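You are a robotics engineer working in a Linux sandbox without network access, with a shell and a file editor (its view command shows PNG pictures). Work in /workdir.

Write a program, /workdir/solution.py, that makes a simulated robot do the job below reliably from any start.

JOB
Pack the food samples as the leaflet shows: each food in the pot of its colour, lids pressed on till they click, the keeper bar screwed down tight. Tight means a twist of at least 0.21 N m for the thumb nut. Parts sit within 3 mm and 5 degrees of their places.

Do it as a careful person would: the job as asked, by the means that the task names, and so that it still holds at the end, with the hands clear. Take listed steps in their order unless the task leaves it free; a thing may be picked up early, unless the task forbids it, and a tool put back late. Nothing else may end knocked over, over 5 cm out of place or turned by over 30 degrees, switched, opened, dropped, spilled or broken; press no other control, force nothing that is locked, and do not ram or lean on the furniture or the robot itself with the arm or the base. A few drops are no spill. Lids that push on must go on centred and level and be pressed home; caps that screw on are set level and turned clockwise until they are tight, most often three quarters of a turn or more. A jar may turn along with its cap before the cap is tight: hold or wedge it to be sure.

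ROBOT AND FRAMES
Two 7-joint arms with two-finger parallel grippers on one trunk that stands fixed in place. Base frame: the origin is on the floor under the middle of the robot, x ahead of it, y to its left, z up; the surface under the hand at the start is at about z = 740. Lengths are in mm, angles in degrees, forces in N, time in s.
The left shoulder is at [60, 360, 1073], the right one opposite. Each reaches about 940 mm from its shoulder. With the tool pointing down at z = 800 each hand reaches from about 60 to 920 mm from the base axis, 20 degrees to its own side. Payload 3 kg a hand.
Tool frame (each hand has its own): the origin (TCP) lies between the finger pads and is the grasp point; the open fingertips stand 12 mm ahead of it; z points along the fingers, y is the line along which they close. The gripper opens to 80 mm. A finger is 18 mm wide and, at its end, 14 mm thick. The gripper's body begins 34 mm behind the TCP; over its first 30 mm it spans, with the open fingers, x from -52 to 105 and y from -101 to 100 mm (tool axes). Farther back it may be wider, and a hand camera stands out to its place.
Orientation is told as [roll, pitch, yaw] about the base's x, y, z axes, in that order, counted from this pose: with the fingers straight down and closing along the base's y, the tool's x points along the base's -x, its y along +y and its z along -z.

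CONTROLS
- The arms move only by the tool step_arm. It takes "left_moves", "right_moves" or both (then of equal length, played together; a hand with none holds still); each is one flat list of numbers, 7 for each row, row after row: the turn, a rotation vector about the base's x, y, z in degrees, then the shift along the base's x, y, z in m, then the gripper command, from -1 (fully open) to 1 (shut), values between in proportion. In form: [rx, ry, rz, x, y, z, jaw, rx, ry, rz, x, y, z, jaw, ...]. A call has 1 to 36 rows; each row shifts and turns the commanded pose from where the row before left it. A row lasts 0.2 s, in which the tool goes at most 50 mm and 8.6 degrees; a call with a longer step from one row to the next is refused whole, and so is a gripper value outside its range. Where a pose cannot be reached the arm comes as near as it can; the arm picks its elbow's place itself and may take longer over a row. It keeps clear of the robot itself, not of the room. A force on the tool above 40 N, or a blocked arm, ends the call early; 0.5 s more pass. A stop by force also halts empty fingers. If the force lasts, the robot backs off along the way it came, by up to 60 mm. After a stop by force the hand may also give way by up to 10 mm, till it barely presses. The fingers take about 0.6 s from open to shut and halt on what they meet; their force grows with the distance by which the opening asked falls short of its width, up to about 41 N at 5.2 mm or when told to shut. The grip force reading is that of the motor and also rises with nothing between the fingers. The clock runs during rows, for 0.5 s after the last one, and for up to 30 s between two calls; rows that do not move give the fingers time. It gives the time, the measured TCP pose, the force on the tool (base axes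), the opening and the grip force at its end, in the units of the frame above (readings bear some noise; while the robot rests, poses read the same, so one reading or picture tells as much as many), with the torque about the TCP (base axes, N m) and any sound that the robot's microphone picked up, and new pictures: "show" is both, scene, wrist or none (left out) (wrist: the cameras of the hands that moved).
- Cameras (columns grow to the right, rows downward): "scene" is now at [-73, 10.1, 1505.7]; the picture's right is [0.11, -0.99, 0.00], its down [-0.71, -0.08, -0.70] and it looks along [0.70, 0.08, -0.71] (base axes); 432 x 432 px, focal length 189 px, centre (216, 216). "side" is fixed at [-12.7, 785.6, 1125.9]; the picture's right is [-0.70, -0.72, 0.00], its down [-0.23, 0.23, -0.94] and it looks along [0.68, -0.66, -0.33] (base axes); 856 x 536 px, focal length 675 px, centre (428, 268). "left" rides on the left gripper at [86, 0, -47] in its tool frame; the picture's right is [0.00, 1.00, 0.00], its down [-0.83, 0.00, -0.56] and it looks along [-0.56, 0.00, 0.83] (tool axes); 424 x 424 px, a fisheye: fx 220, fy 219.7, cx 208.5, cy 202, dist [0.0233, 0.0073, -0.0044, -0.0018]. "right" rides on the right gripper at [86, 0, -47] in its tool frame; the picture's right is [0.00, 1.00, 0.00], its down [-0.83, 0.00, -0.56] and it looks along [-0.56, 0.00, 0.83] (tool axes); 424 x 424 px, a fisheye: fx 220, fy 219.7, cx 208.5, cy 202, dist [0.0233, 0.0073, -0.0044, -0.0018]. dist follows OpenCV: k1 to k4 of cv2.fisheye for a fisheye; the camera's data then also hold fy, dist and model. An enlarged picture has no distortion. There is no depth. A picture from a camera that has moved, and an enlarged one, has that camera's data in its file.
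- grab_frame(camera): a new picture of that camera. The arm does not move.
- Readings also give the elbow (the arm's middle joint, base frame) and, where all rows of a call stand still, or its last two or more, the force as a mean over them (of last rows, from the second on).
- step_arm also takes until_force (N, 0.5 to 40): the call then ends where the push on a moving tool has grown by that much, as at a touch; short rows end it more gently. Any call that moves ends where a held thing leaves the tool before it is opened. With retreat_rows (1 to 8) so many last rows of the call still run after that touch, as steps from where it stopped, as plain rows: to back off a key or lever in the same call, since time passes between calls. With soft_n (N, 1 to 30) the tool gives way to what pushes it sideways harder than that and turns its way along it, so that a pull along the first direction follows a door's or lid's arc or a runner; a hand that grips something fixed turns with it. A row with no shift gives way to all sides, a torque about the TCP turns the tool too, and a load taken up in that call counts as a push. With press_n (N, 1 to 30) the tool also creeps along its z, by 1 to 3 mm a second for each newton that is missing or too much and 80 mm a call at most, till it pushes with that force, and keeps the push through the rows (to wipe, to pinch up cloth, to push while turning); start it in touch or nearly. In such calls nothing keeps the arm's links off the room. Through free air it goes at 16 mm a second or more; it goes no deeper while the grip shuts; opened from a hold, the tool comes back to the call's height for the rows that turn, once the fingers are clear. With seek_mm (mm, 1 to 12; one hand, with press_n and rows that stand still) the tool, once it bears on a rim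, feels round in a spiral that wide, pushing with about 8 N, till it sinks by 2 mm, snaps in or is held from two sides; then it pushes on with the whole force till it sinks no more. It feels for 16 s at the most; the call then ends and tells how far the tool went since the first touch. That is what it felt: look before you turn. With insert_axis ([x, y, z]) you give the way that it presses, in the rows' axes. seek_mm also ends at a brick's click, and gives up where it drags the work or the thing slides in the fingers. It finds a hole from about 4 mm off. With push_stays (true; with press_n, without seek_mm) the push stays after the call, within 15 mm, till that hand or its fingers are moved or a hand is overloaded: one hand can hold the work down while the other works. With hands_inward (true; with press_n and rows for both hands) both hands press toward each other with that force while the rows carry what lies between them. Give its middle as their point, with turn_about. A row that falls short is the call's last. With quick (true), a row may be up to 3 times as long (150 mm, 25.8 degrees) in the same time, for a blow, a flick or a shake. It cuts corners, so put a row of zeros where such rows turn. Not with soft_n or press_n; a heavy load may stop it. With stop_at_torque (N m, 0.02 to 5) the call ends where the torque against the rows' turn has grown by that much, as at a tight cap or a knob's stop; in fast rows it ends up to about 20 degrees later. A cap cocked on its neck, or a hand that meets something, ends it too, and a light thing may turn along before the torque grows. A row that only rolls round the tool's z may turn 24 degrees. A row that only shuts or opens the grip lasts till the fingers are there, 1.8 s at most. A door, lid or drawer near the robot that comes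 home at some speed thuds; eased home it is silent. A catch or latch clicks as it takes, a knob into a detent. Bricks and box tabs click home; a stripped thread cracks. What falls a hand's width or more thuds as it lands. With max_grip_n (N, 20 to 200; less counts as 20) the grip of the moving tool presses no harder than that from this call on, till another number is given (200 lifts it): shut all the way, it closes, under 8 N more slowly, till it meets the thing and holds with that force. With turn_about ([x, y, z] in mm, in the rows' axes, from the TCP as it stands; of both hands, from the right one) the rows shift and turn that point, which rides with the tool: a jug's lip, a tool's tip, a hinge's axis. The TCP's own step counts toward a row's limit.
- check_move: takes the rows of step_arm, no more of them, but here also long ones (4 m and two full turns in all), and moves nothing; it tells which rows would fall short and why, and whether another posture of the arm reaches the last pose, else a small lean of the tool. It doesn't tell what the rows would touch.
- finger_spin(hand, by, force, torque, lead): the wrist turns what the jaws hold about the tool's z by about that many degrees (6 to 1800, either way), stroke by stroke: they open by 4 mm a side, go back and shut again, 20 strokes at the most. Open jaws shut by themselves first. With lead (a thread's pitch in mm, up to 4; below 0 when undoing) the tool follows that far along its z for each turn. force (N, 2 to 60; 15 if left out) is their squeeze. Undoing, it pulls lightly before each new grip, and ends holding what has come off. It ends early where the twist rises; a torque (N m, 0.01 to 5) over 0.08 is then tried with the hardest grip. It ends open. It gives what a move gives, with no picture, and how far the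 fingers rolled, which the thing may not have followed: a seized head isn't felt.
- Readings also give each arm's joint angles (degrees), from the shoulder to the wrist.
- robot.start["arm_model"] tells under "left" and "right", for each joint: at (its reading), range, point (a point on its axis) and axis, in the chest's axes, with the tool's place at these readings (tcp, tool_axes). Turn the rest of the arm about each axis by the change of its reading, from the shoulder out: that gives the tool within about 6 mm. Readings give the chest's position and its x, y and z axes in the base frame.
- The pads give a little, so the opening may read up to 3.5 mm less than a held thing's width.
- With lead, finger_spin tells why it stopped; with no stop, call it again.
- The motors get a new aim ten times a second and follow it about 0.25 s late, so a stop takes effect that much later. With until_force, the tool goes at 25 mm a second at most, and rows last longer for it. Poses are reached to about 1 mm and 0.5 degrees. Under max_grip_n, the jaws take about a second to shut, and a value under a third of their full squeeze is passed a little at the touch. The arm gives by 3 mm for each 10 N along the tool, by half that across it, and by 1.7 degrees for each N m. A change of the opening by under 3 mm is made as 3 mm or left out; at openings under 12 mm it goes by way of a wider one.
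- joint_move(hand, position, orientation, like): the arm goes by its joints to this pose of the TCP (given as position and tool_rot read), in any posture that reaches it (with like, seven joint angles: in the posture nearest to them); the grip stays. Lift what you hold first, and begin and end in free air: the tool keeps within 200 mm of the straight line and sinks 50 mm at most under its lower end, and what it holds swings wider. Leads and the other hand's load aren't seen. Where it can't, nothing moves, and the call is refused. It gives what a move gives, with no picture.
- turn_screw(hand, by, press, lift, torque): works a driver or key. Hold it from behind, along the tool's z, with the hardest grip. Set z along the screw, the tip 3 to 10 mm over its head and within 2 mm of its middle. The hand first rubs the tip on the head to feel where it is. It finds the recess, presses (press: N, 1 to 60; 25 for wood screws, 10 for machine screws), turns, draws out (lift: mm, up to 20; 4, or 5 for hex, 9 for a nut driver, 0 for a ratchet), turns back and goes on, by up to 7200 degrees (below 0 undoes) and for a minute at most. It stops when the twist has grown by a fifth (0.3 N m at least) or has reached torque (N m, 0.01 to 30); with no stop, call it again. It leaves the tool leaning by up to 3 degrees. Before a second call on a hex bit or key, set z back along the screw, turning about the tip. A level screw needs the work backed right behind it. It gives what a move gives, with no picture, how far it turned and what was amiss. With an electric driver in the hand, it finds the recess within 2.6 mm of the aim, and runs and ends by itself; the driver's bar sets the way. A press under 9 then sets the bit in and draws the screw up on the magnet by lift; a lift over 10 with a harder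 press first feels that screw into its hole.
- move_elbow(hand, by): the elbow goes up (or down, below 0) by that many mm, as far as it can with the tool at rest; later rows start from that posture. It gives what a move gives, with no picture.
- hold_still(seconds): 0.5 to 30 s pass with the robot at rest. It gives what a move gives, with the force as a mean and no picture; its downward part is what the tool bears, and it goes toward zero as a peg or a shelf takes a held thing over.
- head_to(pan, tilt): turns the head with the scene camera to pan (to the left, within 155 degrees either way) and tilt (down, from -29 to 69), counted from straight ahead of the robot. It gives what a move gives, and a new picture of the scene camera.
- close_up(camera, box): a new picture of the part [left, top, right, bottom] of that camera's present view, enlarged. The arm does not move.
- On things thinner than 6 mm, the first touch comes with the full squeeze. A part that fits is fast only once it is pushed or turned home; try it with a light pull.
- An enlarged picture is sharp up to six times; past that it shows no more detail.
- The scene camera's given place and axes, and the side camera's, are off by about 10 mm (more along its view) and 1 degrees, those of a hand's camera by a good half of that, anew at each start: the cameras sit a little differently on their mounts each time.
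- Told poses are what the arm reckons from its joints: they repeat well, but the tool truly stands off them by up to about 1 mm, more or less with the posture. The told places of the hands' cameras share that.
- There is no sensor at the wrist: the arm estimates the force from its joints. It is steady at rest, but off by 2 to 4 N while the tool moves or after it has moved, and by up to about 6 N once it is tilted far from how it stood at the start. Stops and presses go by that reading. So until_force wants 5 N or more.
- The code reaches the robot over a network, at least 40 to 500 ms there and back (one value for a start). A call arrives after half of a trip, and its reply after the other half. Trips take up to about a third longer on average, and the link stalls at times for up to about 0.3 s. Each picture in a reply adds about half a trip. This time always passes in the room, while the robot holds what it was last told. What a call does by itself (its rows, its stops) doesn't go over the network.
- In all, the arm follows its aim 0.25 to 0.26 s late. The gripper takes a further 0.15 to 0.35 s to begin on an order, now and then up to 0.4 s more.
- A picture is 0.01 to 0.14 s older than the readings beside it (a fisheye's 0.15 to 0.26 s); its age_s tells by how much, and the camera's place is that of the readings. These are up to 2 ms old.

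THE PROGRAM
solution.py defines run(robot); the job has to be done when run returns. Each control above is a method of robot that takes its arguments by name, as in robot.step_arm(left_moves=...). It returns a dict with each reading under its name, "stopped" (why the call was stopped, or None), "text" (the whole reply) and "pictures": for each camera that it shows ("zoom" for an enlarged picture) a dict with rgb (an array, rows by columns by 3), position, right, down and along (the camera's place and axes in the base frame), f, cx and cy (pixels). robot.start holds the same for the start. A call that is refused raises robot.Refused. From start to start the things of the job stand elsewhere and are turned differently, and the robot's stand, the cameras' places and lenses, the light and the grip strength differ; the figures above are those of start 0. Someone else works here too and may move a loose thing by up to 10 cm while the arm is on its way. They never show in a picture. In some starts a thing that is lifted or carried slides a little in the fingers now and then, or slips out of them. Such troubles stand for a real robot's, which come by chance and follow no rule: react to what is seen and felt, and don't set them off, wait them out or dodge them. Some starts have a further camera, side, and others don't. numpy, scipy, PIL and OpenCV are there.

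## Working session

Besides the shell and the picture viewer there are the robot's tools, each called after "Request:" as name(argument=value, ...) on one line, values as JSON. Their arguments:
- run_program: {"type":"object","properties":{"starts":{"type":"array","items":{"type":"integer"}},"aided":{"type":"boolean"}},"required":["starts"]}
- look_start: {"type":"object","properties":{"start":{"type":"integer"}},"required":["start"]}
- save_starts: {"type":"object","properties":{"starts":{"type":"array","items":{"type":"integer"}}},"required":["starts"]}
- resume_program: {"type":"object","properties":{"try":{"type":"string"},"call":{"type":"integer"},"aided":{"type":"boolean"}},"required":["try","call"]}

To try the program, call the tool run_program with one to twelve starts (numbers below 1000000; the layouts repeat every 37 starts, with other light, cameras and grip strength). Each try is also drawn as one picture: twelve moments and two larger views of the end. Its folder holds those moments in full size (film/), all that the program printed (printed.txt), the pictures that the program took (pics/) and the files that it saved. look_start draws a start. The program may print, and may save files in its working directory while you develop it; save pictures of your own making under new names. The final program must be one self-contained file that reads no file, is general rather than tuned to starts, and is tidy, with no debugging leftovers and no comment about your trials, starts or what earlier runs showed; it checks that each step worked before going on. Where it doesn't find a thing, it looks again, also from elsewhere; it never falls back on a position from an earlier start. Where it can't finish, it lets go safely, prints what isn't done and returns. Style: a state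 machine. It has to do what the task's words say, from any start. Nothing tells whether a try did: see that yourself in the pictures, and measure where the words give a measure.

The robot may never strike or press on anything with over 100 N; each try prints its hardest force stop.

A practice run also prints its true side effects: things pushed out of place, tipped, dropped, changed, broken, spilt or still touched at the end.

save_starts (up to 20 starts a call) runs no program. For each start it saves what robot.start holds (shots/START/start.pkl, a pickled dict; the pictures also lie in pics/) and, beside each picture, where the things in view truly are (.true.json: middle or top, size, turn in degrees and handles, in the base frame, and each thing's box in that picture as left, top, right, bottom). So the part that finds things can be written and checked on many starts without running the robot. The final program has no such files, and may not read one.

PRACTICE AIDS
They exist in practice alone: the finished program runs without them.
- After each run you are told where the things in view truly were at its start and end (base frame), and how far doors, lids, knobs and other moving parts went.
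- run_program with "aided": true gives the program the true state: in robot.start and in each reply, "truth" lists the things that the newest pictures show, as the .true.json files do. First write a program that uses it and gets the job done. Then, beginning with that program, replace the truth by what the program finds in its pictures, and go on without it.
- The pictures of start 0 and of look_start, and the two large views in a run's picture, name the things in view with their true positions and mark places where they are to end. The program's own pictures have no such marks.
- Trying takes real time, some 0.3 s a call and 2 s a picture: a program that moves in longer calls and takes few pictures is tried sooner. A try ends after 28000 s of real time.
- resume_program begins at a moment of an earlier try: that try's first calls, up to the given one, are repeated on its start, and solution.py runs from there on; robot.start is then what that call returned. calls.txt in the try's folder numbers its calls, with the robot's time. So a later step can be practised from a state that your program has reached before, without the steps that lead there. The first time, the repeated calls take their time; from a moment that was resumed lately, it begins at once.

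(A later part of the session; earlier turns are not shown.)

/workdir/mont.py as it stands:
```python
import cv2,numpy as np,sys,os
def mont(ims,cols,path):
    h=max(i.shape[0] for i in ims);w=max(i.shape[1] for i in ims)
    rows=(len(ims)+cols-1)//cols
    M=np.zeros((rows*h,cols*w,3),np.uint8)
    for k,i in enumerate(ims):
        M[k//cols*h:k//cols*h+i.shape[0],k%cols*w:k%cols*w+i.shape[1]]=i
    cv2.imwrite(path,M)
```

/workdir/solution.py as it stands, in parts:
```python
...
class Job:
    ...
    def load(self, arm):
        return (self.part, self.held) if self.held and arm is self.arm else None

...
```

View /workdir/v2.png

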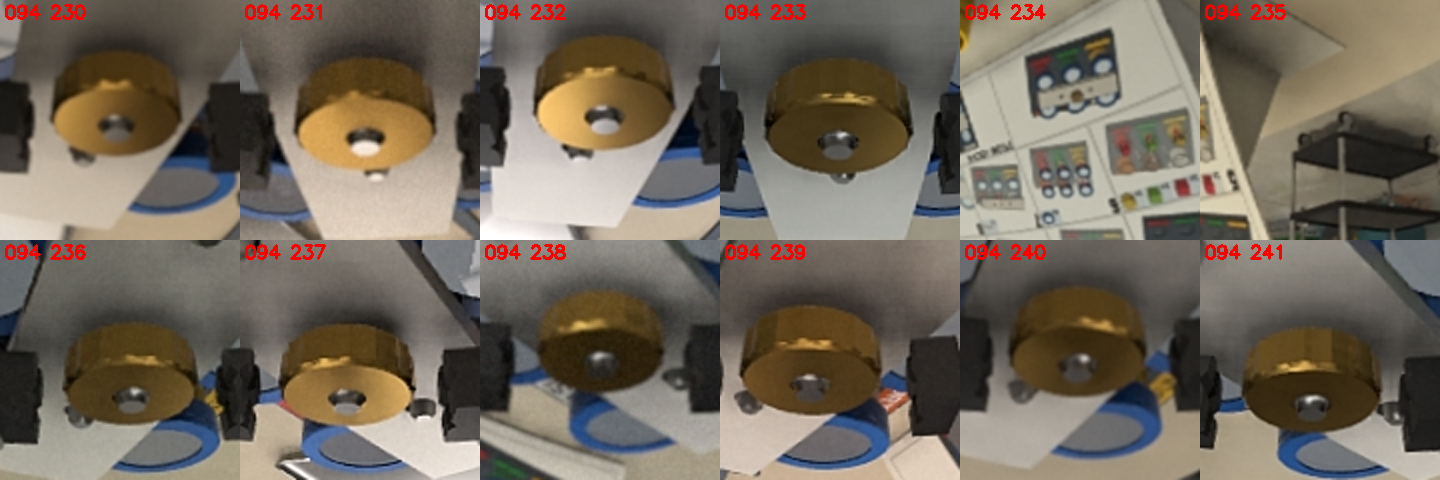

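View /workdir/v.png

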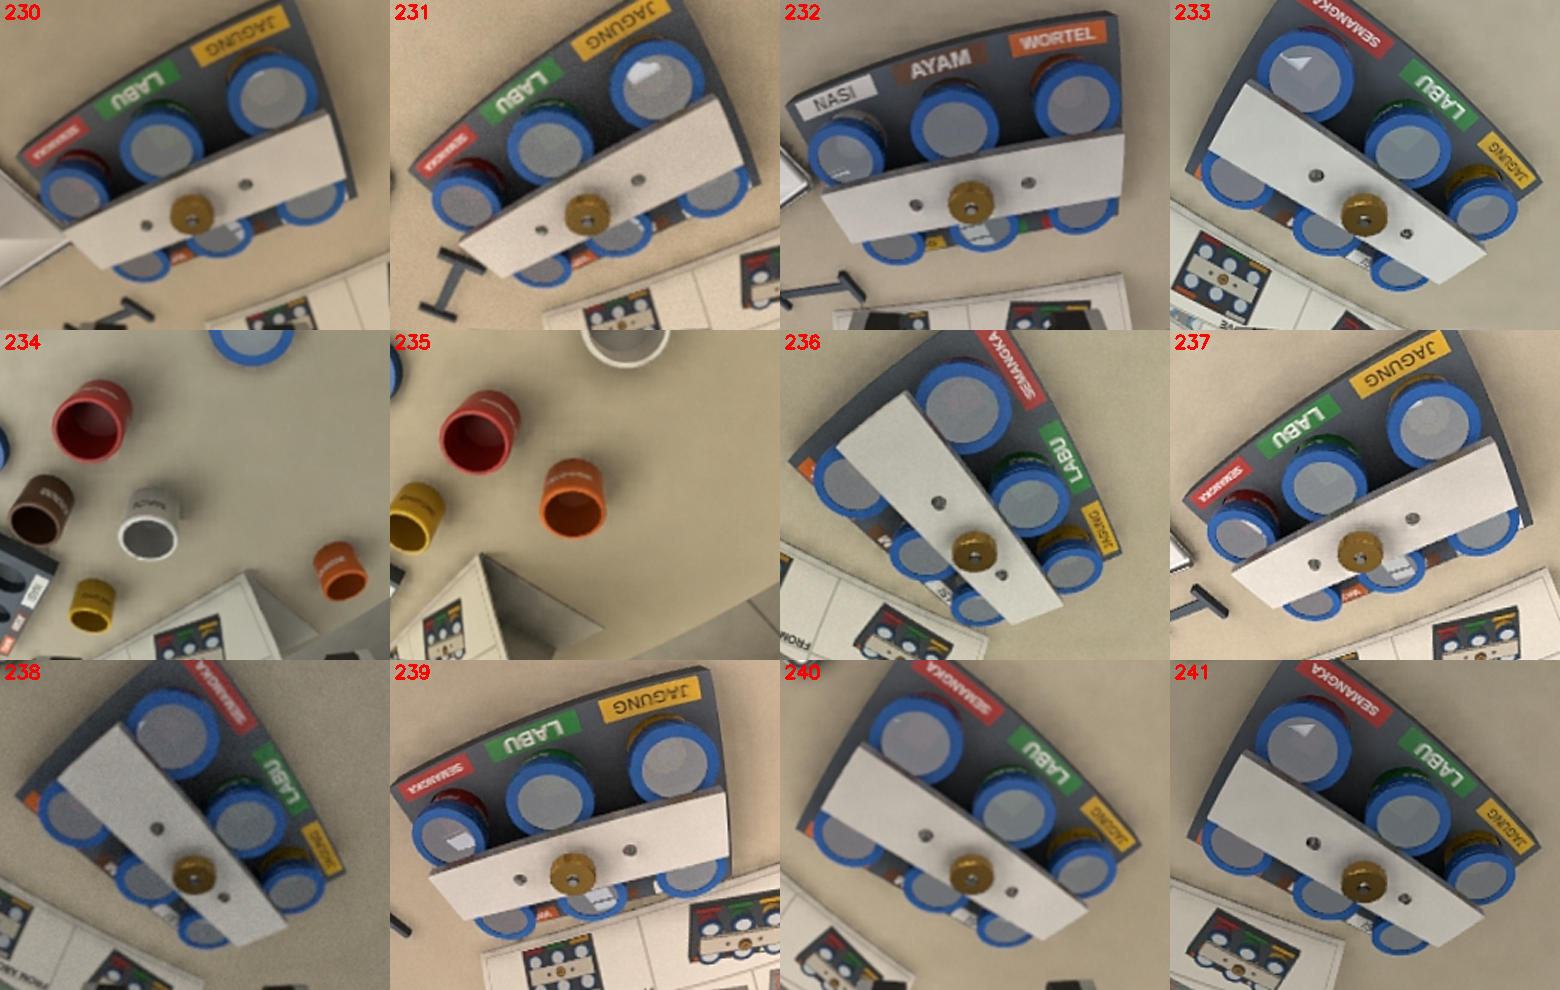

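```bash
cd /workdir; python3 final.py; cp solution.py final_v5.py; cp -r src src_v14; diff final_v4.py final_v5.py | grep '^>'
```

```text
2225 lines
> def find_leaflet(views, carrier):
>     """The frame of the middle of the leaflet's lower edge, x pointing away from its face; None if it is not seen."""
>     def share(layer, yaw, near, far, right, left):
>         return WORK_AREA.mean(layer, 270, lambda x, y: (near < x) & (x < far) & (right < y) & (y < left), yaw)
> 
>     def backing(frame):
>         shifts = lattice(spread(24, 2), spread(24, 2), [0])
>         return score.max(), frame.moved(shifts[score.argmax()])
> 
>     bare, covered = bare_table(views)
>     table = cv2.morphologyEx(bare.astype(np.uint8), cv2.MORPH_OPEN, np.ones((7, 7), np.uint8)) > 0
>     paper = (bare | covered) & ~table       # between its pictures it may pass for the table
>     other = within(carrier, WORK_AREA.points(TABLE), *CARRIER_SIZE)
>     half, yaws = LEAFLET_WIDTH / 2, spread(36, 3)
>     margins = ((-25, 0, -half, half), (0, 100, -half - 30, -half), (0, 100, half, half + 30))
>     responses = np.array([share(paper & ~other, yaw, 0, 130, -half, half)
>                           + sum(share(bare, yaw, *margin) for margin in margins) / 3 for yaw in yaws])
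>     fits = []
>     for x, y, _ in WORK_AREA.peaks(responses.max(0), 3, 1.5, 100):
>         yaw = yaws[responses[:, WORK_AREA.xs == x, WORK_AREA.ys == y].argmax()]
>         fits += [backing(Frame.at(x, y, TABLE, yaw + angle)) for angle in spread(3, 1)]
>     return max(fits, key=lambda fit: fit[0])[1] if fits else None
>         self.leaflet = find_leaflet(views, self.carrier) or self.leaflet
```

Request:
run_program(starts=[235])

```text
start 235: the program ran to its end; ended at 1172 s after 612 calls; force stops 0; side effects: none; picture: runs/096_start235/film.png
truly, at the start (base frame, mm): sample carrier middle [566.0, 67.0, 782.0], turned -90.0 degrees; white sample pot middle [658.0, 527.0, 762.0], turned -127.0 degrees; rice ball middle [368.0, -297.0, 756.0], turned -75.0 degrees; brown sample pot middle [566.0, 540.0, 762.0], turned -88.0 degrees; chicken bite middle [436.0, -223.0, 755.0], turned -61.0 degrees; orange sample pot middle [727.0, 410.0, 762.0], turned -126.0 degrees; carrot round middle [365.0, -153.0, 755.0], turned -89.0 degrees; yellow sample pot middle [633.0, 298.0, 762.0], turned -176.0 degrees; small corn round middle [366.0, -225.0, 754.0], turned -82.0 degrees; green sample pot middle [455.0, 552.0, 762.0], turned 103.0 degrees; chayote cube middle [434.0, -151.0, 755.0], turned -68.0 degrees; red sample pot middle [639.0, 409.0, 762.0], turned 172.0 degrees; watermelon cube middle [438.0, -295.0, 755.0], turned -54.0 degrees; keeper bar middle [622.0, -234.0, 757.0], turned -87.0 degrees; pot lid middle [396.0, 118.0, 747.0], turned -41.0 degrees; pot lid middle [383.0, 362.0, 747.0], turned -98.0 degrees
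truly, at the end (base frame, mm): sample carrier middle [567.0, 68.0, 782.0], turned -91.0 degrees; white sample pot middle [615.0, 151.0, 769.0], turned -113.0 degrees; rice ball middle [617.0, 152.0, 763.0], turned -102.0 degrees; brown sample pot middle [613.0, 67.0, 769.0], turned -92.0 degrees; chicken bite middle [611.0, 63.0, 762.0], turned -44.0 degrees; orange sample pot middle [611.0, -13.0, 769.0], turned -126.0 degrees; carrot round middle [610.0, -15.0, 762.0], turned -89.0 degrees; yellow sample pot middle [523.0, 152.0, 769.0], turned -175.0 degrees; small corn round middle [522.0, 151.0, 761.0], turned -81.0 degrees; green sample pot middle [521.0, 68.0, 769.0], turned -57.0 degrees; chayote cube middle [519.0, 67.0, 762.0], turned -89.0 degrees; red sample pot middle [521.0, -14.0, 770.0], turned 170.0 degrees; watermelon cube middle [520.0, -17.0, 763.0], turned -91.0 degrees; keeper bar middle [568.0, 69.0, 801.0], turned -90.0 degrees; pot lid middle [611.0, -13.0, 789.0], turned -42.0 degrees; pot lid middle [521.0, 68.0, 790.0], turned -98.0 degrees
the thumb nut is tight at 0.45 N m
```

Request:
run_program(starts=[242,243,244,245,246,247,248,249,250,251,252,253])

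```text
start 242: the program ran to its end; ended at 1203 s after 674 calls; force stops 0; side effects: none; picture: runs/097_start242/film.png
truly, at the start (base frame, mm): sample carrier middle [637.0, 175.0, 782.0], turned -99.0 degrees; white sample pot middle [601.0, 461.0, 762.0], turned -78.0 degrees; rice ball middle [429.0, -192.0, 756.0], turned -80.0 degrees; brown sample pot middle [644.0, 585.0, 762.0], turned 67.0 degrees; chicken bite middle [504.0, -125.0, 755.0], turned -66.0 degrees; orange sample pot middle [840.0, 444.0, 762.0], turned -127.0 degrees; carrot round middle [439.0, -48.0, 755.0], turned -94.0 degrees; yellow sample pot middle [868.0, 604.0, 762.0], turned 44.0 degrees; small corn round middle [434.0, -120.0, 754.0], turned -87.0 degrees; green sample pot middle [437.0, 686.0, 762.0], turned -90.0 degrees; chayote cube middle [509.0, -53.0, 755.0], turned -73.0 degrees; red sample pot middle [437.0, 469.0, 762.0], turned 173.0 degrees; watermelon cube middle [499.0, -197.0, 755.0], turned -59.0 degrees; keeper bar middle [611.0, -97.0, 757.0], turned -94.0 degrees; pot lid middle [452.0, 211.0, 747.0], turned 73.0 degrees; pot lid middle [694.0, 382.0, 747.0], turned -73.0 degrees
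truly, at the end (base frame, mm): sample carrier middle [639.0, 176.0, 782.0], turned -99.0 degrees; white sample pot middle [698.0, 251.0, 770.0], turned -69.0 degrees; rice ball middle [698.0, 249.0, 764.0], turned -86.0 degrees; brown sample pot middle [685.0, 169.0, 769.0], turned 68.0 degrees; chicken bite middle [685.0, 171.0, 762.0], turned -105.0 degrees; orange sample pot middle [671.0, 88.0, 770.0], turned -127.0 degrees; carrot round middle [670.0, 89.0, 762.0], turned -89.0 degrees; yellow sample pot middle [607.0, 264.0, 769.0], turned -10.0 degrees; small corn round middle [607.0, 269.0, 761.0], turned -91.0 degrees; green sample pot middle [593.0, 183.0, 769.0], turned -94.0 degrees; chayote cube middle [594.0, 183.0, 762.0], turned -99.0 degrees; red sample pot middle [581.0, 102.0, 769.0], turned 151.0 degrees; watermelon cube middle [582.0, 101.0, 762.0], turned -6.0 degrees; keeper bar middle [639.0, 177.0, 801.0], turned -100.0 degrees; pot lid middle [671.0, 88.0, 790.0], turned 58.0 degrees; pot lid middle [685.0, 169.0, 790.0], turned -73.0 degrees
the thumb nut is tight at 0.42 N m

start 243: the program ran to its end; ended at 1453 s after 664 calls; force stops 0; side effects: none; picture: runs/097_start243/film.png
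truly, at the start (base frame, mm): sample carrier middle [695.0, 40.0, 782.0], turned -90.0 degrees; white sample pot middle [833.0, 38.0, 762.0], turned 96.0 degrees; rice ball middle [572.0, -361.0, 756.0], turned -80.0 degrees; brown sample pot middle [713.0, 308.0, 762.0], turned 8.0 degrees; chicken bite middle [647.0, -293.0, 755.0], turned -66.0 degrees; orange sample pot middle [705.0, 558.0, 762.0], turned -43.0 degrees; carrot round middle [582.0, -217.0, 755.0], turned -94.0 degrees; yellow sample pot middle [831.0, 213.0, 762.0], turned 174.0 degrees; small corn round middle [577.0, -288.0, 754.0], turned -87.0 degrees; green sample pot middle [787.0, 477.0, 762.0], turned -168.0 degrees; chayote cube middle [651.0, -221.0, 755.0], turned -73.0 degrees; red sample pot middle [508.0, 320.0, 762.0], turned -115.0 degrees; watermelon cube middle [642.0, -365.0, 755.0], turned -59.0 degrees; keeper bar middle [803.0, -249.0, 757.0], turned -109.0 degrees; pot lid middle [651.0, 415.0, 747.0], turned -147.0 degrees; pot lid middle [849.0, 366.0, 747.0], turned -178.0 degrees
truly, at the end (base frame, mm): sample carrier middle [694.0, 39.0, 782.0], turned -90.0 degrees; white sample pot middle [741.0, 120.0, 769.0], turned 147.0 degrees; rice ball middle [740.0, 118.0, 763.0], turned 100.0 degrees; brown sample pot middle [740.0, 38.0, 770.0], turned 7.0 degrees; chicken bite middle [740.0, 33.0, 763.0], turned -86.0 degrees; orange sample pot middle [739.0, -44.0, 769.0], turned -42.0 degrees; carrot round middle [739.0, -44.0, 762.0], turned -89.0 degrees; yellow sample pot middle [649.0, 121.0, 770.0], turned 173.0 degrees; small corn round middle [650.0, 119.0, 762.0], turned -82.0 degrees; green sample pot middle [648.0, 39.0, 769.0], turned 30.0 degrees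; chayote cube middle [647.0, 40.0, 762.0], turned -91.0 degrees; red sample pot middle [649.0, -42.0, 769.0], turned -117.0 degrees; watermelon cube middle [648.0, -41.0, 762.0], turned -92.0 degrees; keeper bar middle [695.0, 39.0, 801.0], turned -90.0 degrees; pot lid middle [649.0, 39.0, 789.0], turned -168.0 degrees; pot lid middle [649.0, -42.0, 789.0], turned -180.0 degrees
grasp: the orange pot is not where it was
the thumb nut is tight at 0.32 N m

start 244: the program ran to its end; ended at 1240 s after 588 calls; force stops 0; side effects: none; picture: runs/097_start244/film.png
truly, at the start (base frame, mm): sample carrier middle [565.0, 90.0, 782.0], turned -90.0 degrees; white sample pot middle [588.0, 557.0, 762.0], turned 1.0 degrees; rice ball middle [456.0, -324.0, 756.0], turned -75.0 degrees; brown sample pot middle [490.0, 349.0, 762.0], turned -77.0 degrees; chicken bite middle [525.0, -250.0, 755.0], turned -61.0 degrees; orange sample pot middle [804.0, 400.0, 762.0], turned -79.0 degrees; carrot round middle [454.0, -179.0, 755.0], turned -89.0 degrees; yellow sample pot middle [870.0, 518.0, 762.0], turned -11.0 degrees; small corn round middle [455.0, -251.0, 754.0], turned -82.0 degrees; green sample pot middle [606.0, 292.0, 762.0], turned -165.0 degrees; chayote cube middle [524.0, -178.0, 755.0], turned -68.0 degrees; red sample pot middle [643.0, 480.0, 762.0], turned 171.0 degrees; watermelon cube middle [526.0, -322.0, 755.0], turned -54.0 degrees; keeper bar middle [697.0, -236.0, 757.0], turned -74.0 degrees; pot lid middle [496.0, 424.0, 747.0], turned 2.0 degrees; pot lid middle [379.0, 358.0, 747.0], turned -108.0 degrees
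truly, at the end (base frame, mm): sample carrier middle [563.0, 88.0, 782.0], turned -90.0 degrees; white sample pot middle [609.0, 169.0, 770.0], turned 15.0 degrees; rice ball middle [609.0, 168.0, 764.0], turned -68.0 degrees; brown sample pot middle [608.0, 87.0, 769.0], turned -82.0 degrees; chicken bite middle [607.0, 87.0, 762.0], turned -89.0 degrees; orange sample pot middle [609.0, 5.0, 769.0], turned -79.0 degrees; carrot round middle [608.0, 3.0, 762.0], turned -84.0 degrees; yellow sample pot middle [518.0, 169.0, 769.0], turned -43.0 degrees; small corn round middle [519.0, 169.0, 761.0], turned -78.0 degrees; green sample pot middle [518.0, 87.0, 770.0], turned 32.0 degrees; chayote cube middle [516.0, 88.0, 762.0], turned -90.0 degrees; red sample pot middle [517.0, 6.0, 769.0], turned 155.0 degrees; watermelon cube middle [517.0, 7.0, 762.0], turned -91.0 degrees; keeper bar middle [563.0, 88.0, 801.0], turned -90.0 degrees; pot lid middle [518.0, 87.0, 790.0], turned 10.0 degrees; pot lid middle [518.0, 6.0, 790.0], turned -114.0 degrees
the thumb nut is tight at 0.39 N m

start 245: the program ran to its end; ended at 1372 s after 742 calls; force stops 0; side effects: none; picture: runs/097_start245/film.png
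truly, at the start (base frame, mm): sample carrier middle [694.0, 76.0, 782.0], turned -91.0 degrees; white sample pot middle [858.0, 456.0, 762.0], turned 36.0 degrees; rice ball middle [546.0, -304.0, 756.0], turned -72.0 degrees; brown sample pot middle [511.0, 353.0, 762.0], turned -134.0 degrees; chicken bite middle [610.0, -227.0, 755.0], turned -58.0 degrees; orange sample pot middle [928.0, 344.0, 762.0], turned 12.0 degrees; carrot round middle [535.0, -160.0, 755.0], turned -86.0 degrees; yellow sample pot middle [882.0, 243.0, 762.0], turned 2.0 degrees; small corn round middle [541.0, -232.0, 754.0], turned -79.0 degrees; green sample pot middle [769.0, 473.0, 762.0], turned 82.0 degrees; chayote cube middle [605.0, -155.0, 755.0], turned -65.0 degrees; red sample pot middle [812.0, 361.0, 762.0], turned -68.0 degrees; watermelon cube middle [616.0, -299.0, 755.0], turned -51.0 degrees; keeper bar middle [741.0, -179.0, 757.0], turned -88.0 degrees; pot lid middle [605.0, 560.0, 747.0], turned 31.0 degrees; pot lid middle [483.0, 249.0, 747.0], turned -13.0 degrees
truly, at the end (base frame, mm): sample carrier middle [693.0, 75.0, 782.0], turned -91.0 degrees; white sample pot middle [741.0, 155.0, 770.0], turned 61.0 degrees; rice ball middle [742.0, 156.0, 764.0], turned -75.0 degrees; brown sample pot middle [739.0, 73.0, 770.0], turned -140.0 degrees; chicken bite middle [739.0, 72.0, 763.0], turned -86.0 degrees; orange sample pot middle [736.0, -8.0, 770.0], turned 34.0 degrees; carrot round middle [738.0, -7.0, 762.0], turned -87.0 degrees; yellow sample pot middle [650.0, 157.0, 769.0], turned -5.0 degrees; small corn round middle [648.0, 157.0, 761.0], turned -73.0 degrees; green sample pot middle [647.0, 75.0, 769.0], turned -80.0 degrees; chayote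 cube middle [647.0, 75.0, 762.0], turned -91.0 degrees; red sample pot middle [646.0, -7.0, 769.0], turned -70.0 degrees; watermelon cube middle [646.0, -6.0, 762.0], turned -92.0 degrees; keeper bar middle [693.0, 74.0, 801.0], turned -92.0 degrees; pot lid middle [650.0, 157.0, 789.0], turned 14.0 degrees; pot lid middle [741.0, 155.0, 790.0], turned 29.0 degrees
carry: the left hand has lost what it held
the thumb nut is tight at 0.31 N m

start 246: the program ran to its end; ended at 1600 s after 707 calls; force stops 0; side effects: none; picture: runs/097_start246/film.png
truly, at the start (base frame, mm): sample carrier middle [755.0, 85.0, 782.0], turned -94.0 degrees; white sample pot middle [760.0, 312.0, 762.0], turned 55.0 degrees; rice ball middle [621.0, -327.0, 756.0], turned -74.0 degrees; brown sample pot middle [845.0, 327.0, 762.0], turned 26.0 degrees; chicken bite middle [688.0, -252.0, 755.0], turned -60.0 degrees; orange sample pot middle [918.0, 519.0, 762.0], turned 139.0 degrees; carrot round middle [616.0, -183.0, 755.0], turned -88.0 degrees; yellow sample pot middle [580.0, 448.0, 762.0], turned 134.0 degrees; small corn round middle [619.0, -255.0, 754.0], turned -81.0 degrees; green sample pot middle [801.0, 548.0, 762.0], turned 148.0 degrees; chayote cube middle [686.0, -180.0, 755.0], turned -67.0 degrees; red sample pot middle [720.0, 459.0, 762.0], turned 110.0 degrees; watermelon cube middle [691.0, -324.0, 755.0], turned -53.0 degrees; keeper bar middle [905.0, -200.0, 757.0], turned -89.0 degrees; pot lid middle [582.0, 545.0, 747.0], turned -60.0 degrees; pot lid middle [557.0, 291.0, 747.0], turned 87.0 degrees
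truly, at the end (base frame, mm): sample carrier middle [754.0, 86.0, 782.0], turned -94.0 degrees; white sample pot middle [806.0, 163.0, 769.0], turned 76.0 degrees; rice ball middle [806.0, 163.0, 763.0], turned -94.0 degrees; brown sample pot middle [799.0, 82.0, 769.0], turned 16.0 degrees; chicken bite middle [800.0, 80.0, 762.0], turned -93.0 degrees; orange sample pot middle [792.0, 1.0, 769.0], turned -173.0 degrees; carrot round middle [793.0, 2.0, 762.0], turned -82.0 degrees; yellow sample pot middle [715.0, 171.0, 770.0], turned 114.0 degrees; small corn round middle [716.0, 171.0, 762.0], turned -81.0 degrees; green sample pot middle [708.0, 90.0, 770.0], turned 133.0 degrees; chayote cube middle [707.0, 89.0, 762.0], turned -94.0 degrees; red sample pot middle [703.0, 7.0, 770.0], turned 92.0 degrees; watermelon cube middle [704.0, 7.0, 763.0], turned -94.0 degrees; keeper bar middle [754.0, 86.0, 801.0], turned 85.0 degrees; pot lid middle [715.0, 171.0, 790.0], turned -66.0 degrees; pot lid middle [708.0, 90.0, 790.0], turned 78.0 degrees
the thumb nut is tight at 0.36 N m

start 247: the program ran to its end; ended at 1247 s after 667 calls; force stops 0; side effects: none; picture: runs/097_start247/film.png
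truly, at the start (base frame, mm): sample carrier middle [606.0, -5.0, 782.0], turned 174.0 degrees; white sample pot middle [895.0, 475.0, 762.0], turned 95.0 degrees; rice ball middle [577.0, -349.0, 756.0], turned -73.0 degrees; brown sample pot middle [653.0, 531.0, 762.0], turned -17.0 degrees; chicken bite middle [643.0, -274.0, 755.0], turned -59.0 degrees; orange sample pot middle [723.0, 334.0, 762.0], turned -100.0 degrees; carrot round middle [570.0, -205.0, 755.0], turned -87.0 degrees; yellow sample pot middle [763.0, 502.0, 762.0], turned 126.0 degrees; small corn round middle [573.0, -277.0, 754.0], turned -80.0 degrees; green sample pot middle [815.0, 178.0, 762.0], turned -89.0 degrees; chayote cube middle [640.0, -202.0, 755.0], turned -66.0 degrees; red sample pot middle [594.0, 408.0, 762.0], turned 46.0 degrees; watermelon cube middle [647.0, -345.0, 755.0], turned -52.0 degrees; keeper bar middle [810.0, -281.0, 757.0], turned -83.0 degrees; pot lid middle [513.0, 213.0, 747.0], turned -124.0 degrees; pot lid middle [754.0, 415.0, 747.0], turned -3.0 degrees
truly, at the end (base frame, mm): sample carrier middle [608.0, -5.0, 782.0], turned 173.0 degrees; white sample pot middle [683.0, -60.0, 769.0], turned 79.0 degrees; rice ball middle [681.0, -56.0, 763.0], turned -66.0 degrees; brown sample pot middle [604.0, -51.0, 769.0], turned -85.0 degrees; chicken bite middle [603.0, -52.0, 762.0], turned -8.0 degrees; orange sample pot middle [520.0, -40.0, 769.0], turned -99.0 degrees; carrot round middle [520.0, -39.0, 762.0], turned -92.0 degrees; yellow sample pot middle [696.0, 30.0, 770.0], turned 95.0 degrees; small corn round middle [696.0, 28.0, 762.0], turned -77.0 degrees; green sample pot middle [614.0, 40.0, 769.0], turned -13.0 degrees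; chayote cube middle [617.0, 42.0, 762.0], turned -9.0 degrees; red sample pot middle [533.0, 50.0, 770.0], turned 30.0 degrees; watermelon cube middle [532.0, 49.0, 763.0], turned -6.0 degrees; keeper bar middle [609.0, -5.0, 801.0], turned -7.0 degrees; pot lid middle [520.0, -40.0, 789.0], turned -127.0 degrees; pot lid middle [533.0, 50.0, 790.0], turned -4.0 degrees
grasp: the lid is not where it was
the thumb nut is tight at 0.32 N m

start 248: the program ran to its end; ended at 1256 s after 654 calls; force stops 0; side effects: none; picture: runs/097_start248/film.png
truly, at the start (base frame, mm): sample carrier middle [666.0, 164.0, 782.0], turned 88.0 degrees; white sample pot middle [821.0, 293.0, 762.0], turned 72.0 degrees; rice ball middle [574.0, -198.0, 756.0], turned -70.0 degrees; brown sample pot middle [806.0, 382.0, 762.0], turned 80.0 degrees; chicken bite middle [636.0, -119.0, 755.0], turned -56.0 degrees; orange sample pot middle [900.0, 606.0, 762.0], turned 137.0 degrees; carrot round middle [560.0, -54.0, 755.0], turned -84.0 degrees; yellow sample pot middle [804.0, 538.0, 762.0], turned 106.0 degrees; small corn round middle [567.0, -126.0, 754.0], turned -77.0 degrees; green sample pot middle [631.0, 654.0, 762.0], turned 169.0 degrees; chayote cube middle [629.0, -48.0, 755.0], turned -63.0 degrees; red sample pot middle [808.0, 166.0, 762.0], turned -86.0 degrees; watermelon cube middle [643.0, -191.0, 755.0], turned -49.0 degrees; keeper bar middle [790.0, -119.0, 757.0], turned -109.0 degrees; pot lid middle [536.0, 603.0, 747.0], turned -86.0 degrees; pot lid middle [574.0, 515.0, 747.0], turned 137.0 degrees
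truly, at the end (base frame, mm): sample carrier middle [666.0, 164.0, 782.0], turned 88.0 degrees; white sample pot middle [618.0, 84.0, 769.0], turned 101.0 degrees; rice ball middle [618.0, 86.0, 763.0], turned -72.0 degrees; brown sample pot middle [620.0, 166.0, 769.0], turned 85.0 degrees; chicken bite middle [620.0, 165.0, 762.0], turned -96.0 degrees; orange sample pot middle [624.0, 248.0, 769.0], turned 157.0 degrees; carrot round middle [625.0, 248.0, 762.0], turned -76.0 degrees; yellow sample pot middle [708.0, 80.0, 770.0], turned 90.0 degrees; small corn round middle [707.0, 79.0, 762.0], turned -79.0 degrees; green sample pot middle [713.0, 162.0, 770.0], turned 162.0 degrees; chayote cube middle [713.0, 162.0, 762.0], turned -92.0 degrees; red sample pot middle [714.0, 243.0, 770.0], turned -90.0 degrees; watermelon cube middle [712.0, 245.0, 763.0], turned -3.0 degrees; keeper bar middle [666.0, 165.0, 801.0], turned -93.0 degrees; pot lid middle [708.0, 80.0, 790.0], turned -133.0 degrees; pot lid middle [713.0, 162.0, 790.0], turned 141.0 degrees
grasp: the left hand has lost what it held
the thumb nut is tight at 0.54 N m

start 249: the program ran to its end; ended at 1377 s after 663 calls; force stops 0; side effects: none; picture: runs/097_start249/film.png
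truly, at the start (base frame, mm): sample carrier middle [680.0, 180.0, 782.0], turned -86.0 degrees; white sample pot middle [470.0, 395.0, 762.0], turned -153.0 degrees; rice ball middle [541.0, -200.0, 756.0], turned -75.0 degrees; brown sample pot middle [656.0, 481.0, 762.0], turned 130.0 degrees; chicken bite middle [609.0, -127.0, 755.0], turned -61.0 degrees; orange sample pot middle [543.0, 472.0, 762.0], turned 97.0 degrees; carrot round middle [537.0, -56.0, 755.0], turned -89.0 degrees; yellow sample pot middle [534.0, 573.0, 762.0], turned -69.0 degrees; small corn round middle [539.0, -128.0, 754.0], turned -82.0 degrees; green sample pot middle [764.0, 377.0, 762.0], turned 161.0 degrees; chayote cube middle [607.0, -54.0, 755.0], turned -68.0 degrees; red sample pot middle [821.0, 594.0, 762.0], turned -139.0 degrees; watermelon cube middle [610.0, -198.0, 755.0], turned -54.0 degrees; keeper bar middle [739.0, -140.0, 757.0], turned -81.0 degrees; pot lid middle [434.0, 517.0, 747.0], turned 1.0 degrees; pot lid middle [486.0, 249.0, 747.0], turned 11.0 degrees
truly, at the end (base frame, mm): sample carrier middle [681.0, 178.0, 782.0], turned -86.0 degrees; white sample pot middle [723.0, 262.0, 770.0], turned -116.0 degrees; rice ball middle [724.0, 261.0, 764.0], turned -80.0 degrees; brown sample pot middle [726.0, 181.0, 770.0], turned 130.0 degrees; chicken bite middle [724.0, 178.0, 763.0], turned -85.0 degrees; orange sample pot middle [731.0, 100.0, 770.0], turned 97.0 degrees; carrot round middle [733.0, 99.0, 762.0], turned -84.0 degrees; yellow sample pot middle [630.0, 257.0, 770.0], turned -97.0 degrees; small corn round middle [628.0, 257.0, 762.0], turned -78.0 degrees; green sample pot middle [635.0, 175.0, 769.0], turned 152.0 degrees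; chayote cube middle [635.0, 176.0, 762.0], turned 0.0 degrees; red sample pot middle [641.0, 93.0, 769.0], turned -113.0 degrees; watermelon cube middle [640.0, 93.0, 762.0], turned -87.0 degrees; keeper bar middle [681.0, 178.0, 801.0], turned -87.0 degrees; pot lid middle [635.0, 175.0, 790.0], turned -49.0 degrees; pot lid middle [726.0, 181.0, 790.0], turned 16.0 degrees
grasp: the red pot is not where it was
the thumb nut is tight at 0.40 N m

start 250: the program ran to its end; ended at 1218 s after 638 calls; force stops 0; side effects: none; picture: runs/097_start250/film.png
truly, at the start (base frame, mm): sample carrier middle [645.0, 83.0, 782.0], turned -10.0 degrees; white sample pot middle [732.0, 370.0, 762.0], turned -97.0 degrees; rice ball middle [492.0, -280.0, 756.0], turned -85.0 degrees; brown sample pot middle [466.0, 419.0, 762.0], turned 144.0 degrees; chicken bite middle [572.0, -219.0, 755.0], turned -71.0 degrees; orange sample pot middle [771.0, 494.0, 762.0], turned -175.0 degrees; carrot round middle [514.0, -137.0, 755.0], turned -99.0 degrees; yellow sample pot middle [888.0, 308.0, 762.0], turned -139.0 degrees; small corn round middle [503.0, -208.0, 754.0], turned -92.0 degrees; green sample pot middle [601.0, 476.0, 762.0], turned -135.0 degrees; chayote cube middle [583.0, -147.0, 755.0], turned -78.0 degrees; red sample pot middle [653.0, 362.0, 762.0], turned 22.0 degrees; watermelon cube middle [562.0, -290.0, 755.0], turned -64.0 degrees; keeper bar middle [734.0, -177.0, 757.0], turned -78.0 degrees; pot lid middle [559.0, 361.0, 747.0], turned -144.0 degrees; pot lid middle [474.0, 300.0, 747.0], turned -88.0 degrees
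truly, at the end (base frame, mm): sample carrier middle [644.0, 84.0, 782.0], turned -11.0 degrees; white sample pot middle [571.0, 144.0, 770.0], turned -118.0 degrees; rice ball middle [571.0, 143.0, 764.0], turned -105.0 degrees; brown sample pot middle [653.0, 129.0, 770.0], turned -172.0 degrees; chicken bite middle [653.0, 129.0, 763.0], turned -4.0 degrees; orange sample pot middle [732.0, 113.0, 770.0], turned -180.0 degrees; carrot round middle [732.0, 113.0, 762.0], turned -137.0 degrees; yellow sample pot middle [554.0, 55.0, 769.0], turned -133.0 degrees; small corn round middle [554.0, 54.0, 761.0], turned -68.0 degrees; green sample pot middle [635.0, 38.0, 769.0], turned 160.0 degrees; chayote cube middle [638.0, 42.0, 762.0], turned -102.0 degrees; red sample pot middle [716.0, 24.0, 769.0], turned 17.0 degrees; watermelon cube middle [716.0, 24.0, 762.0], turned -100.0 degrees; keeper bar middle [644.0, 83.0, 801.0], turned -11.0 degrees; pot lid middle [636.0, 38.0, 790.0], turned 180.0 degrees; pot lid middle [716.0, 24.0, 789.0], turned -84.0 degrees
the thumb nut is tight at 0.35 N m

start 251: the program ran to its end; ended at 1119 s after 603 calls; force stops 0; side effects: none; picture: runs/097_start251/film.png
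truly, at the start (base frame, mm): sample carrier middle [667.0, 135.0, 782.0], turned -90.0 degrees; white sample pot middle [865.0, 464.0, 762.0], turned -180.0 degrees; rice ball middle [495.0, -254.0, 756.0], turned -76.0 degrees; brown sample pot middle [564.0, 337.0, 762.0], turned 55.0 degrees; chicken bite middle [564.0, -181.0, 755.0], turned -62.0 degrees; orange sample pot middle [733.0, 627.0, 762.0], turned 99.0 degrees; carrot round middle [494.0, -109.0, 755.0], turned -90.0 degrees; yellow sample pot middle [518.0, 438.0, 762.0], turned 13.0 degrees; small corn round middle [495.0, -181.0, 754.0], turned -83.0 degrees; green sample pot middle [631.0, 570.0, 762.0], turned -137.0 degrees; chayote cube middle [564.0, -109.0, 755.0], turned -69.0 degrees; red sample pot middle [677.0, 398.0, 762.0], turned -68.0 degrees; watermelon cube middle [565.0, -253.0, 755.0], turned -55.0 degrees; keeper bar middle [671.0, -149.0, 757.0], turned -97.0 degrees; pot lid middle [539.0, 580.0, 747.0], turned 133.0 degrees; pot lid middle [418.0, 431.0, 747.0], turned -85.0 degrees
truly, at the end (base frame, mm): sample carrier middle [667.0, 136.0, 782.0], turned -90.0 degrees; white sample pot middle [714.0, 217.0, 769.0], turned 156.0 degrees; rice ball middle [713.0, 215.0, 763.0], turned -85.0 degrees; brown sample pot middle [714.0, 135.0, 770.0], turned 51.0 degrees; chicken bite middle [715.0, 137.0, 763.0], turned -96.0 degrees; orange sample pot middle [714.0, 53.0, 769.0], turned 94.0 degrees; carrot round middle [716.0, 54.0, 762.0], turned -92.0 degrees; yellow sample pot middle [621.0, 218.0, 769.0], turned 0.0 degrees; small corn round middle [621.0, 219.0, 761.0], turned -75.0 degrees; green sample pot middle [622.0, 136.0, 769.0], turned -167.0 degrees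; chayote cube middle [620.0, 137.0, 762.0], turned -90.0 degrees; red sample pot middle [621.0, 54.0, 770.0], turned -71.0 degrees; watermelon cube middle [619.0, 55.0, 763.0], turned -94.0 degrees; keeper bar middle [668.0, 135.0, 801.0], turned -90.0 degrees; pot lid middle [622.0, 136.0, 790.0], turned 82.0 degrees; pot lid middle [621.0, 54.0, 790.0], turned -87.0 degrees
the thumb nut is tight at 0.36 N m

start 252: the program ran to its end; ended at 1399 s after 645 calls; force stops 0; side effects: none; picture: runs/097_start252/film.png
truly, at the start (base frame, mm): sample carrier middle [557.0, 136.0, 782.0], turned -91.0 degrees; white sample pot middle [496.0, 416.0, 762.0], turned -117.0 degrees; rice ball middle [402.0, -259.0, 756.0], turned -85.0 degrees; brown sample pot middle [576.0, 355.0, 762.0], turned -101.0 degrees; chicken bite middle [482.0, -198.0, 755.0], turned -71.0 degrees; orange sample pot middle [658.0, 625.0, 762.0], turned 135.0 degrees; carrot round middle [424.0, -116.0, 755.0], turned -99.0 degrees; yellow sample pot middle [702.0, 322.0, 762.0], turned -152.0 degrees; small corn round middle [413.0, -188.0, 754.0], turned -92.0 degrees; green sample pot middle [368.0, 510.0, 762.0], turned 14.0 degrees; chayote cube middle [493.0, -127.0, 755.0], turned -78.0 degrees; red sample pot middle [569.0, 579.0, 762.0], turned 17.0 degrees; watermelon cube middle [472.0, -269.0, 755.0], turned -64.0 degrees; keeper bar middle [619.0, -150.0, 757.0], turned -91.0 degrees; pot lid middle [358.0, 327.0, 747.0], turned 101.0 degrees; pot lid middle [396.0, 423.0, 747.0], turned -96.0 degrees
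truly, at the end (base frame, mm): sample carrier middle [558.0, 137.0, 782.0], turned -91.0 degrees; white sample pot middle [606.0, 219.0, 769.0], turned -88.0 degrees; rice ball middle [604.0, 220.0, 763.0], turned -76.0 degrees; brown sample pot middle [604.0, 136.0, 770.0], turned -109.0 degrees; chicken bite middle [605.0, 136.0, 763.0], turned -99.0 degrees; orange sample pot middle [602.0, 54.0, 770.0], turned 126.0 degrees; carrot round middle [603.0, 54.0, 762.0], turned -98.0 degrees; yellow sample pot middle [515.0, 220.0, 769.0], turned -145.0 degrees; small corn round middle [512.0, 220.0, 761.0], turned -83.0 degrees; green sample pot middle [512.0, 138.0, 769.0], turned -148.0 degrees; chayote cube middle [511.0, 138.0, 762.0], turned -92.0 degrees; red sample pot middle [511.0, 56.0, 770.0], turned 15.0 degrees; watermelon cube middle [510.0, 57.0, 763.0], turned -92.0 degrees; keeper bar middle [558.0, 136.0, 801.0], turned -92.0 degrees; pot lid middle [606.0, 219.0, 789.0], turned 95.0 degrees; pot lid middle [512.0, 138.0, 790.0], turned -118.0 degrees
grasp: the red pot is not where it was
the thumb nut is tight at 0.34 N m

start 253: the program ran to its end; ended at 1222 s after 623 calls; force stops 0; side effects: none; picture: runs/097_start253/film.png
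truly, at the start (base frame, mm): sample carrier middle [673.0, 170.0, 782.0], turned -178.0 degrees; white sample pot middle [661.0, 552.0, 762.0], turned 20.0 degrees; rice ball middle [525.0, -179.0, 756.0], turned -77.0 degrees; brown sample pot middle [448.0, 514.0, 762.0], turned 106.0 degrees; chicken bite middle [596.0, -108.0, 755.0], turned -63.0 degrees; orange sample pot middle [848.0, 377.0, 762.0], turned -98.0 degrees; carrot round middle [528.0, -34.0, 755.0], turned -91.0 degrees; yellow sample pot middle [812.0, 481.0, 762.0], turned -136.0 degrees; small corn round middle [526.0, -106.0, 754.0], turned -84.0 degrees; green sample pot middle [578.0, 504.0, 762.0], turned -149.0 degrees; chayote cube middle [598.0, -36.0, 755.0], turned -70.0 degrees; red sample pot middle [574.0, 329.0, 762.0], turned -72.0 degrees; watermelon cube middle [595.0, -180.0, 755.0], turned -56.0 degrees; keeper bar middle [722.0, -91.0, 757.0], turned -99.0 degrees; pot lid middle [468.0, 213.0, 747.0], turned -122.0 degrees; pot lid middle [813.0, 591.0, 747.0], turned -15.0 degrees
truly, at the end (base frame, mm): sample carrier middle [673.0, 166.0, 782.0], turned -178.0 degrees; white sample pot middle [758.0, 125.0, 769.0], turned 12.0 degrees; rice ball middle [756.0, 124.0, 763.0], turned -96.0 degrees; brown sample pot middle [675.0, 120.0, 770.0], turned 39.0 degrees; chicken bite middle [675.0, 120.0, 763.0], turned 0.0 degrees; orange sample pot middle [593.0, 116.0, 769.0], turned -106.0 degrees; carrot round middle [594.0, 115.0, 762.0], turned -88.0 degrees; yellow sample pot middle [754.0, 215.0, 769.0], turned -158.0 degrees; small corn round middle [753.0, 217.0, 761.0], turned -81.0 degrees; green sample pot middle [671.0, 211.0, 769.0], turned -92.0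 degrees; chayote cube middle [669.0, 211.0, 762.0], turned -87.0 degrees; red sample pot middle [589.0, 209.0, 770.0], turned -76.0 degrees; watermelon cube middle [589.0, 208.0, 763.0], turned -89.0 degrees; keeper bar middle [672.0, 165.0, 801.0], turned -178.0 degrees; pot lid middle [675.0, 120.0, 790.0], turned -109.0 degrees; pot lid middle [754.0, 214.0, 789.0], turned -20.0 degrees
grasp: the green pot is not where it was
the thumb nut is tight at 0.40 N m
```

```bash
cd /workdir; cmp solution.py runs/097_start253/solution.py && echo identical; python3 - <<'E'
import glob,os,cv2,json,numpy as np
from mont import mont
a=[];b=[];c=[]
for d in sorted(glob.glob('runs/096_*')+glob.glob('runs/097_*')):
    fs=sorted(glob.glob(d+'/pics/*.png'),key=lambda x:int(os.path.basename(x).split('_')[0]))
    z=[json.load(open(f[:-3]+'json')).get('position',[0,0,0])[2] for f in fs]
    f=[f for f,h in zip(fs,z) if h<890][-1]
    n=cv2.resize(cv2.imread(f)[225:345,150:270],(100,100),interpolation=cv2.INTER_AREA)
    e=cv2.resize(cv2.imread(fs[-1])[80:310,80:340],(280,240),interpolation=cv2.INTER_CUBIC)
    side=np.zeros((240,100,3),np.uint8); side[:100]=n; cv2.putText(side,d[-3:],(20,140),0,0.8,(0,255,255),2); a.append(np.hstack([e,side]))
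    if d[-3:] in ('245','248'):
        i=next(i for i in range(22,len(z)-3) if z[i]>975 and z[i-1]<850)
        c.append(np.hstack([cv2.resize(cv2.imread(fs[k])[130:340,50:370],(190,120),interpolation=cv2.INTER_AREA) for k in (i-1,i)]))
mont(a+[np.vstack(c)],4,'v.png')
E
```

```text
identical
```

View /workdir/v.png

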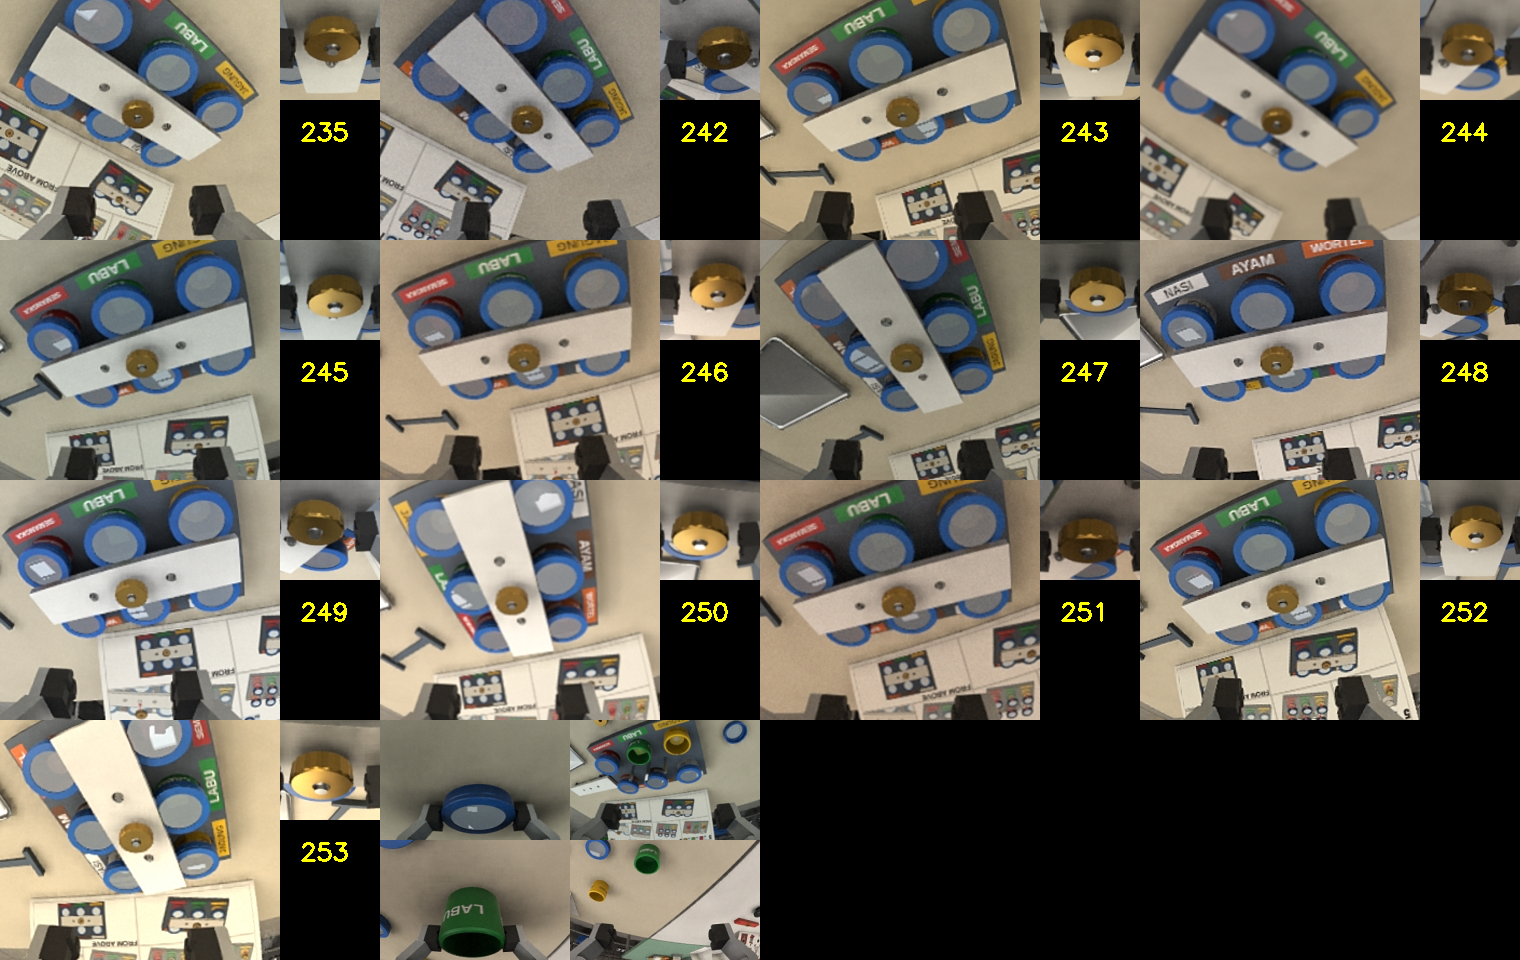

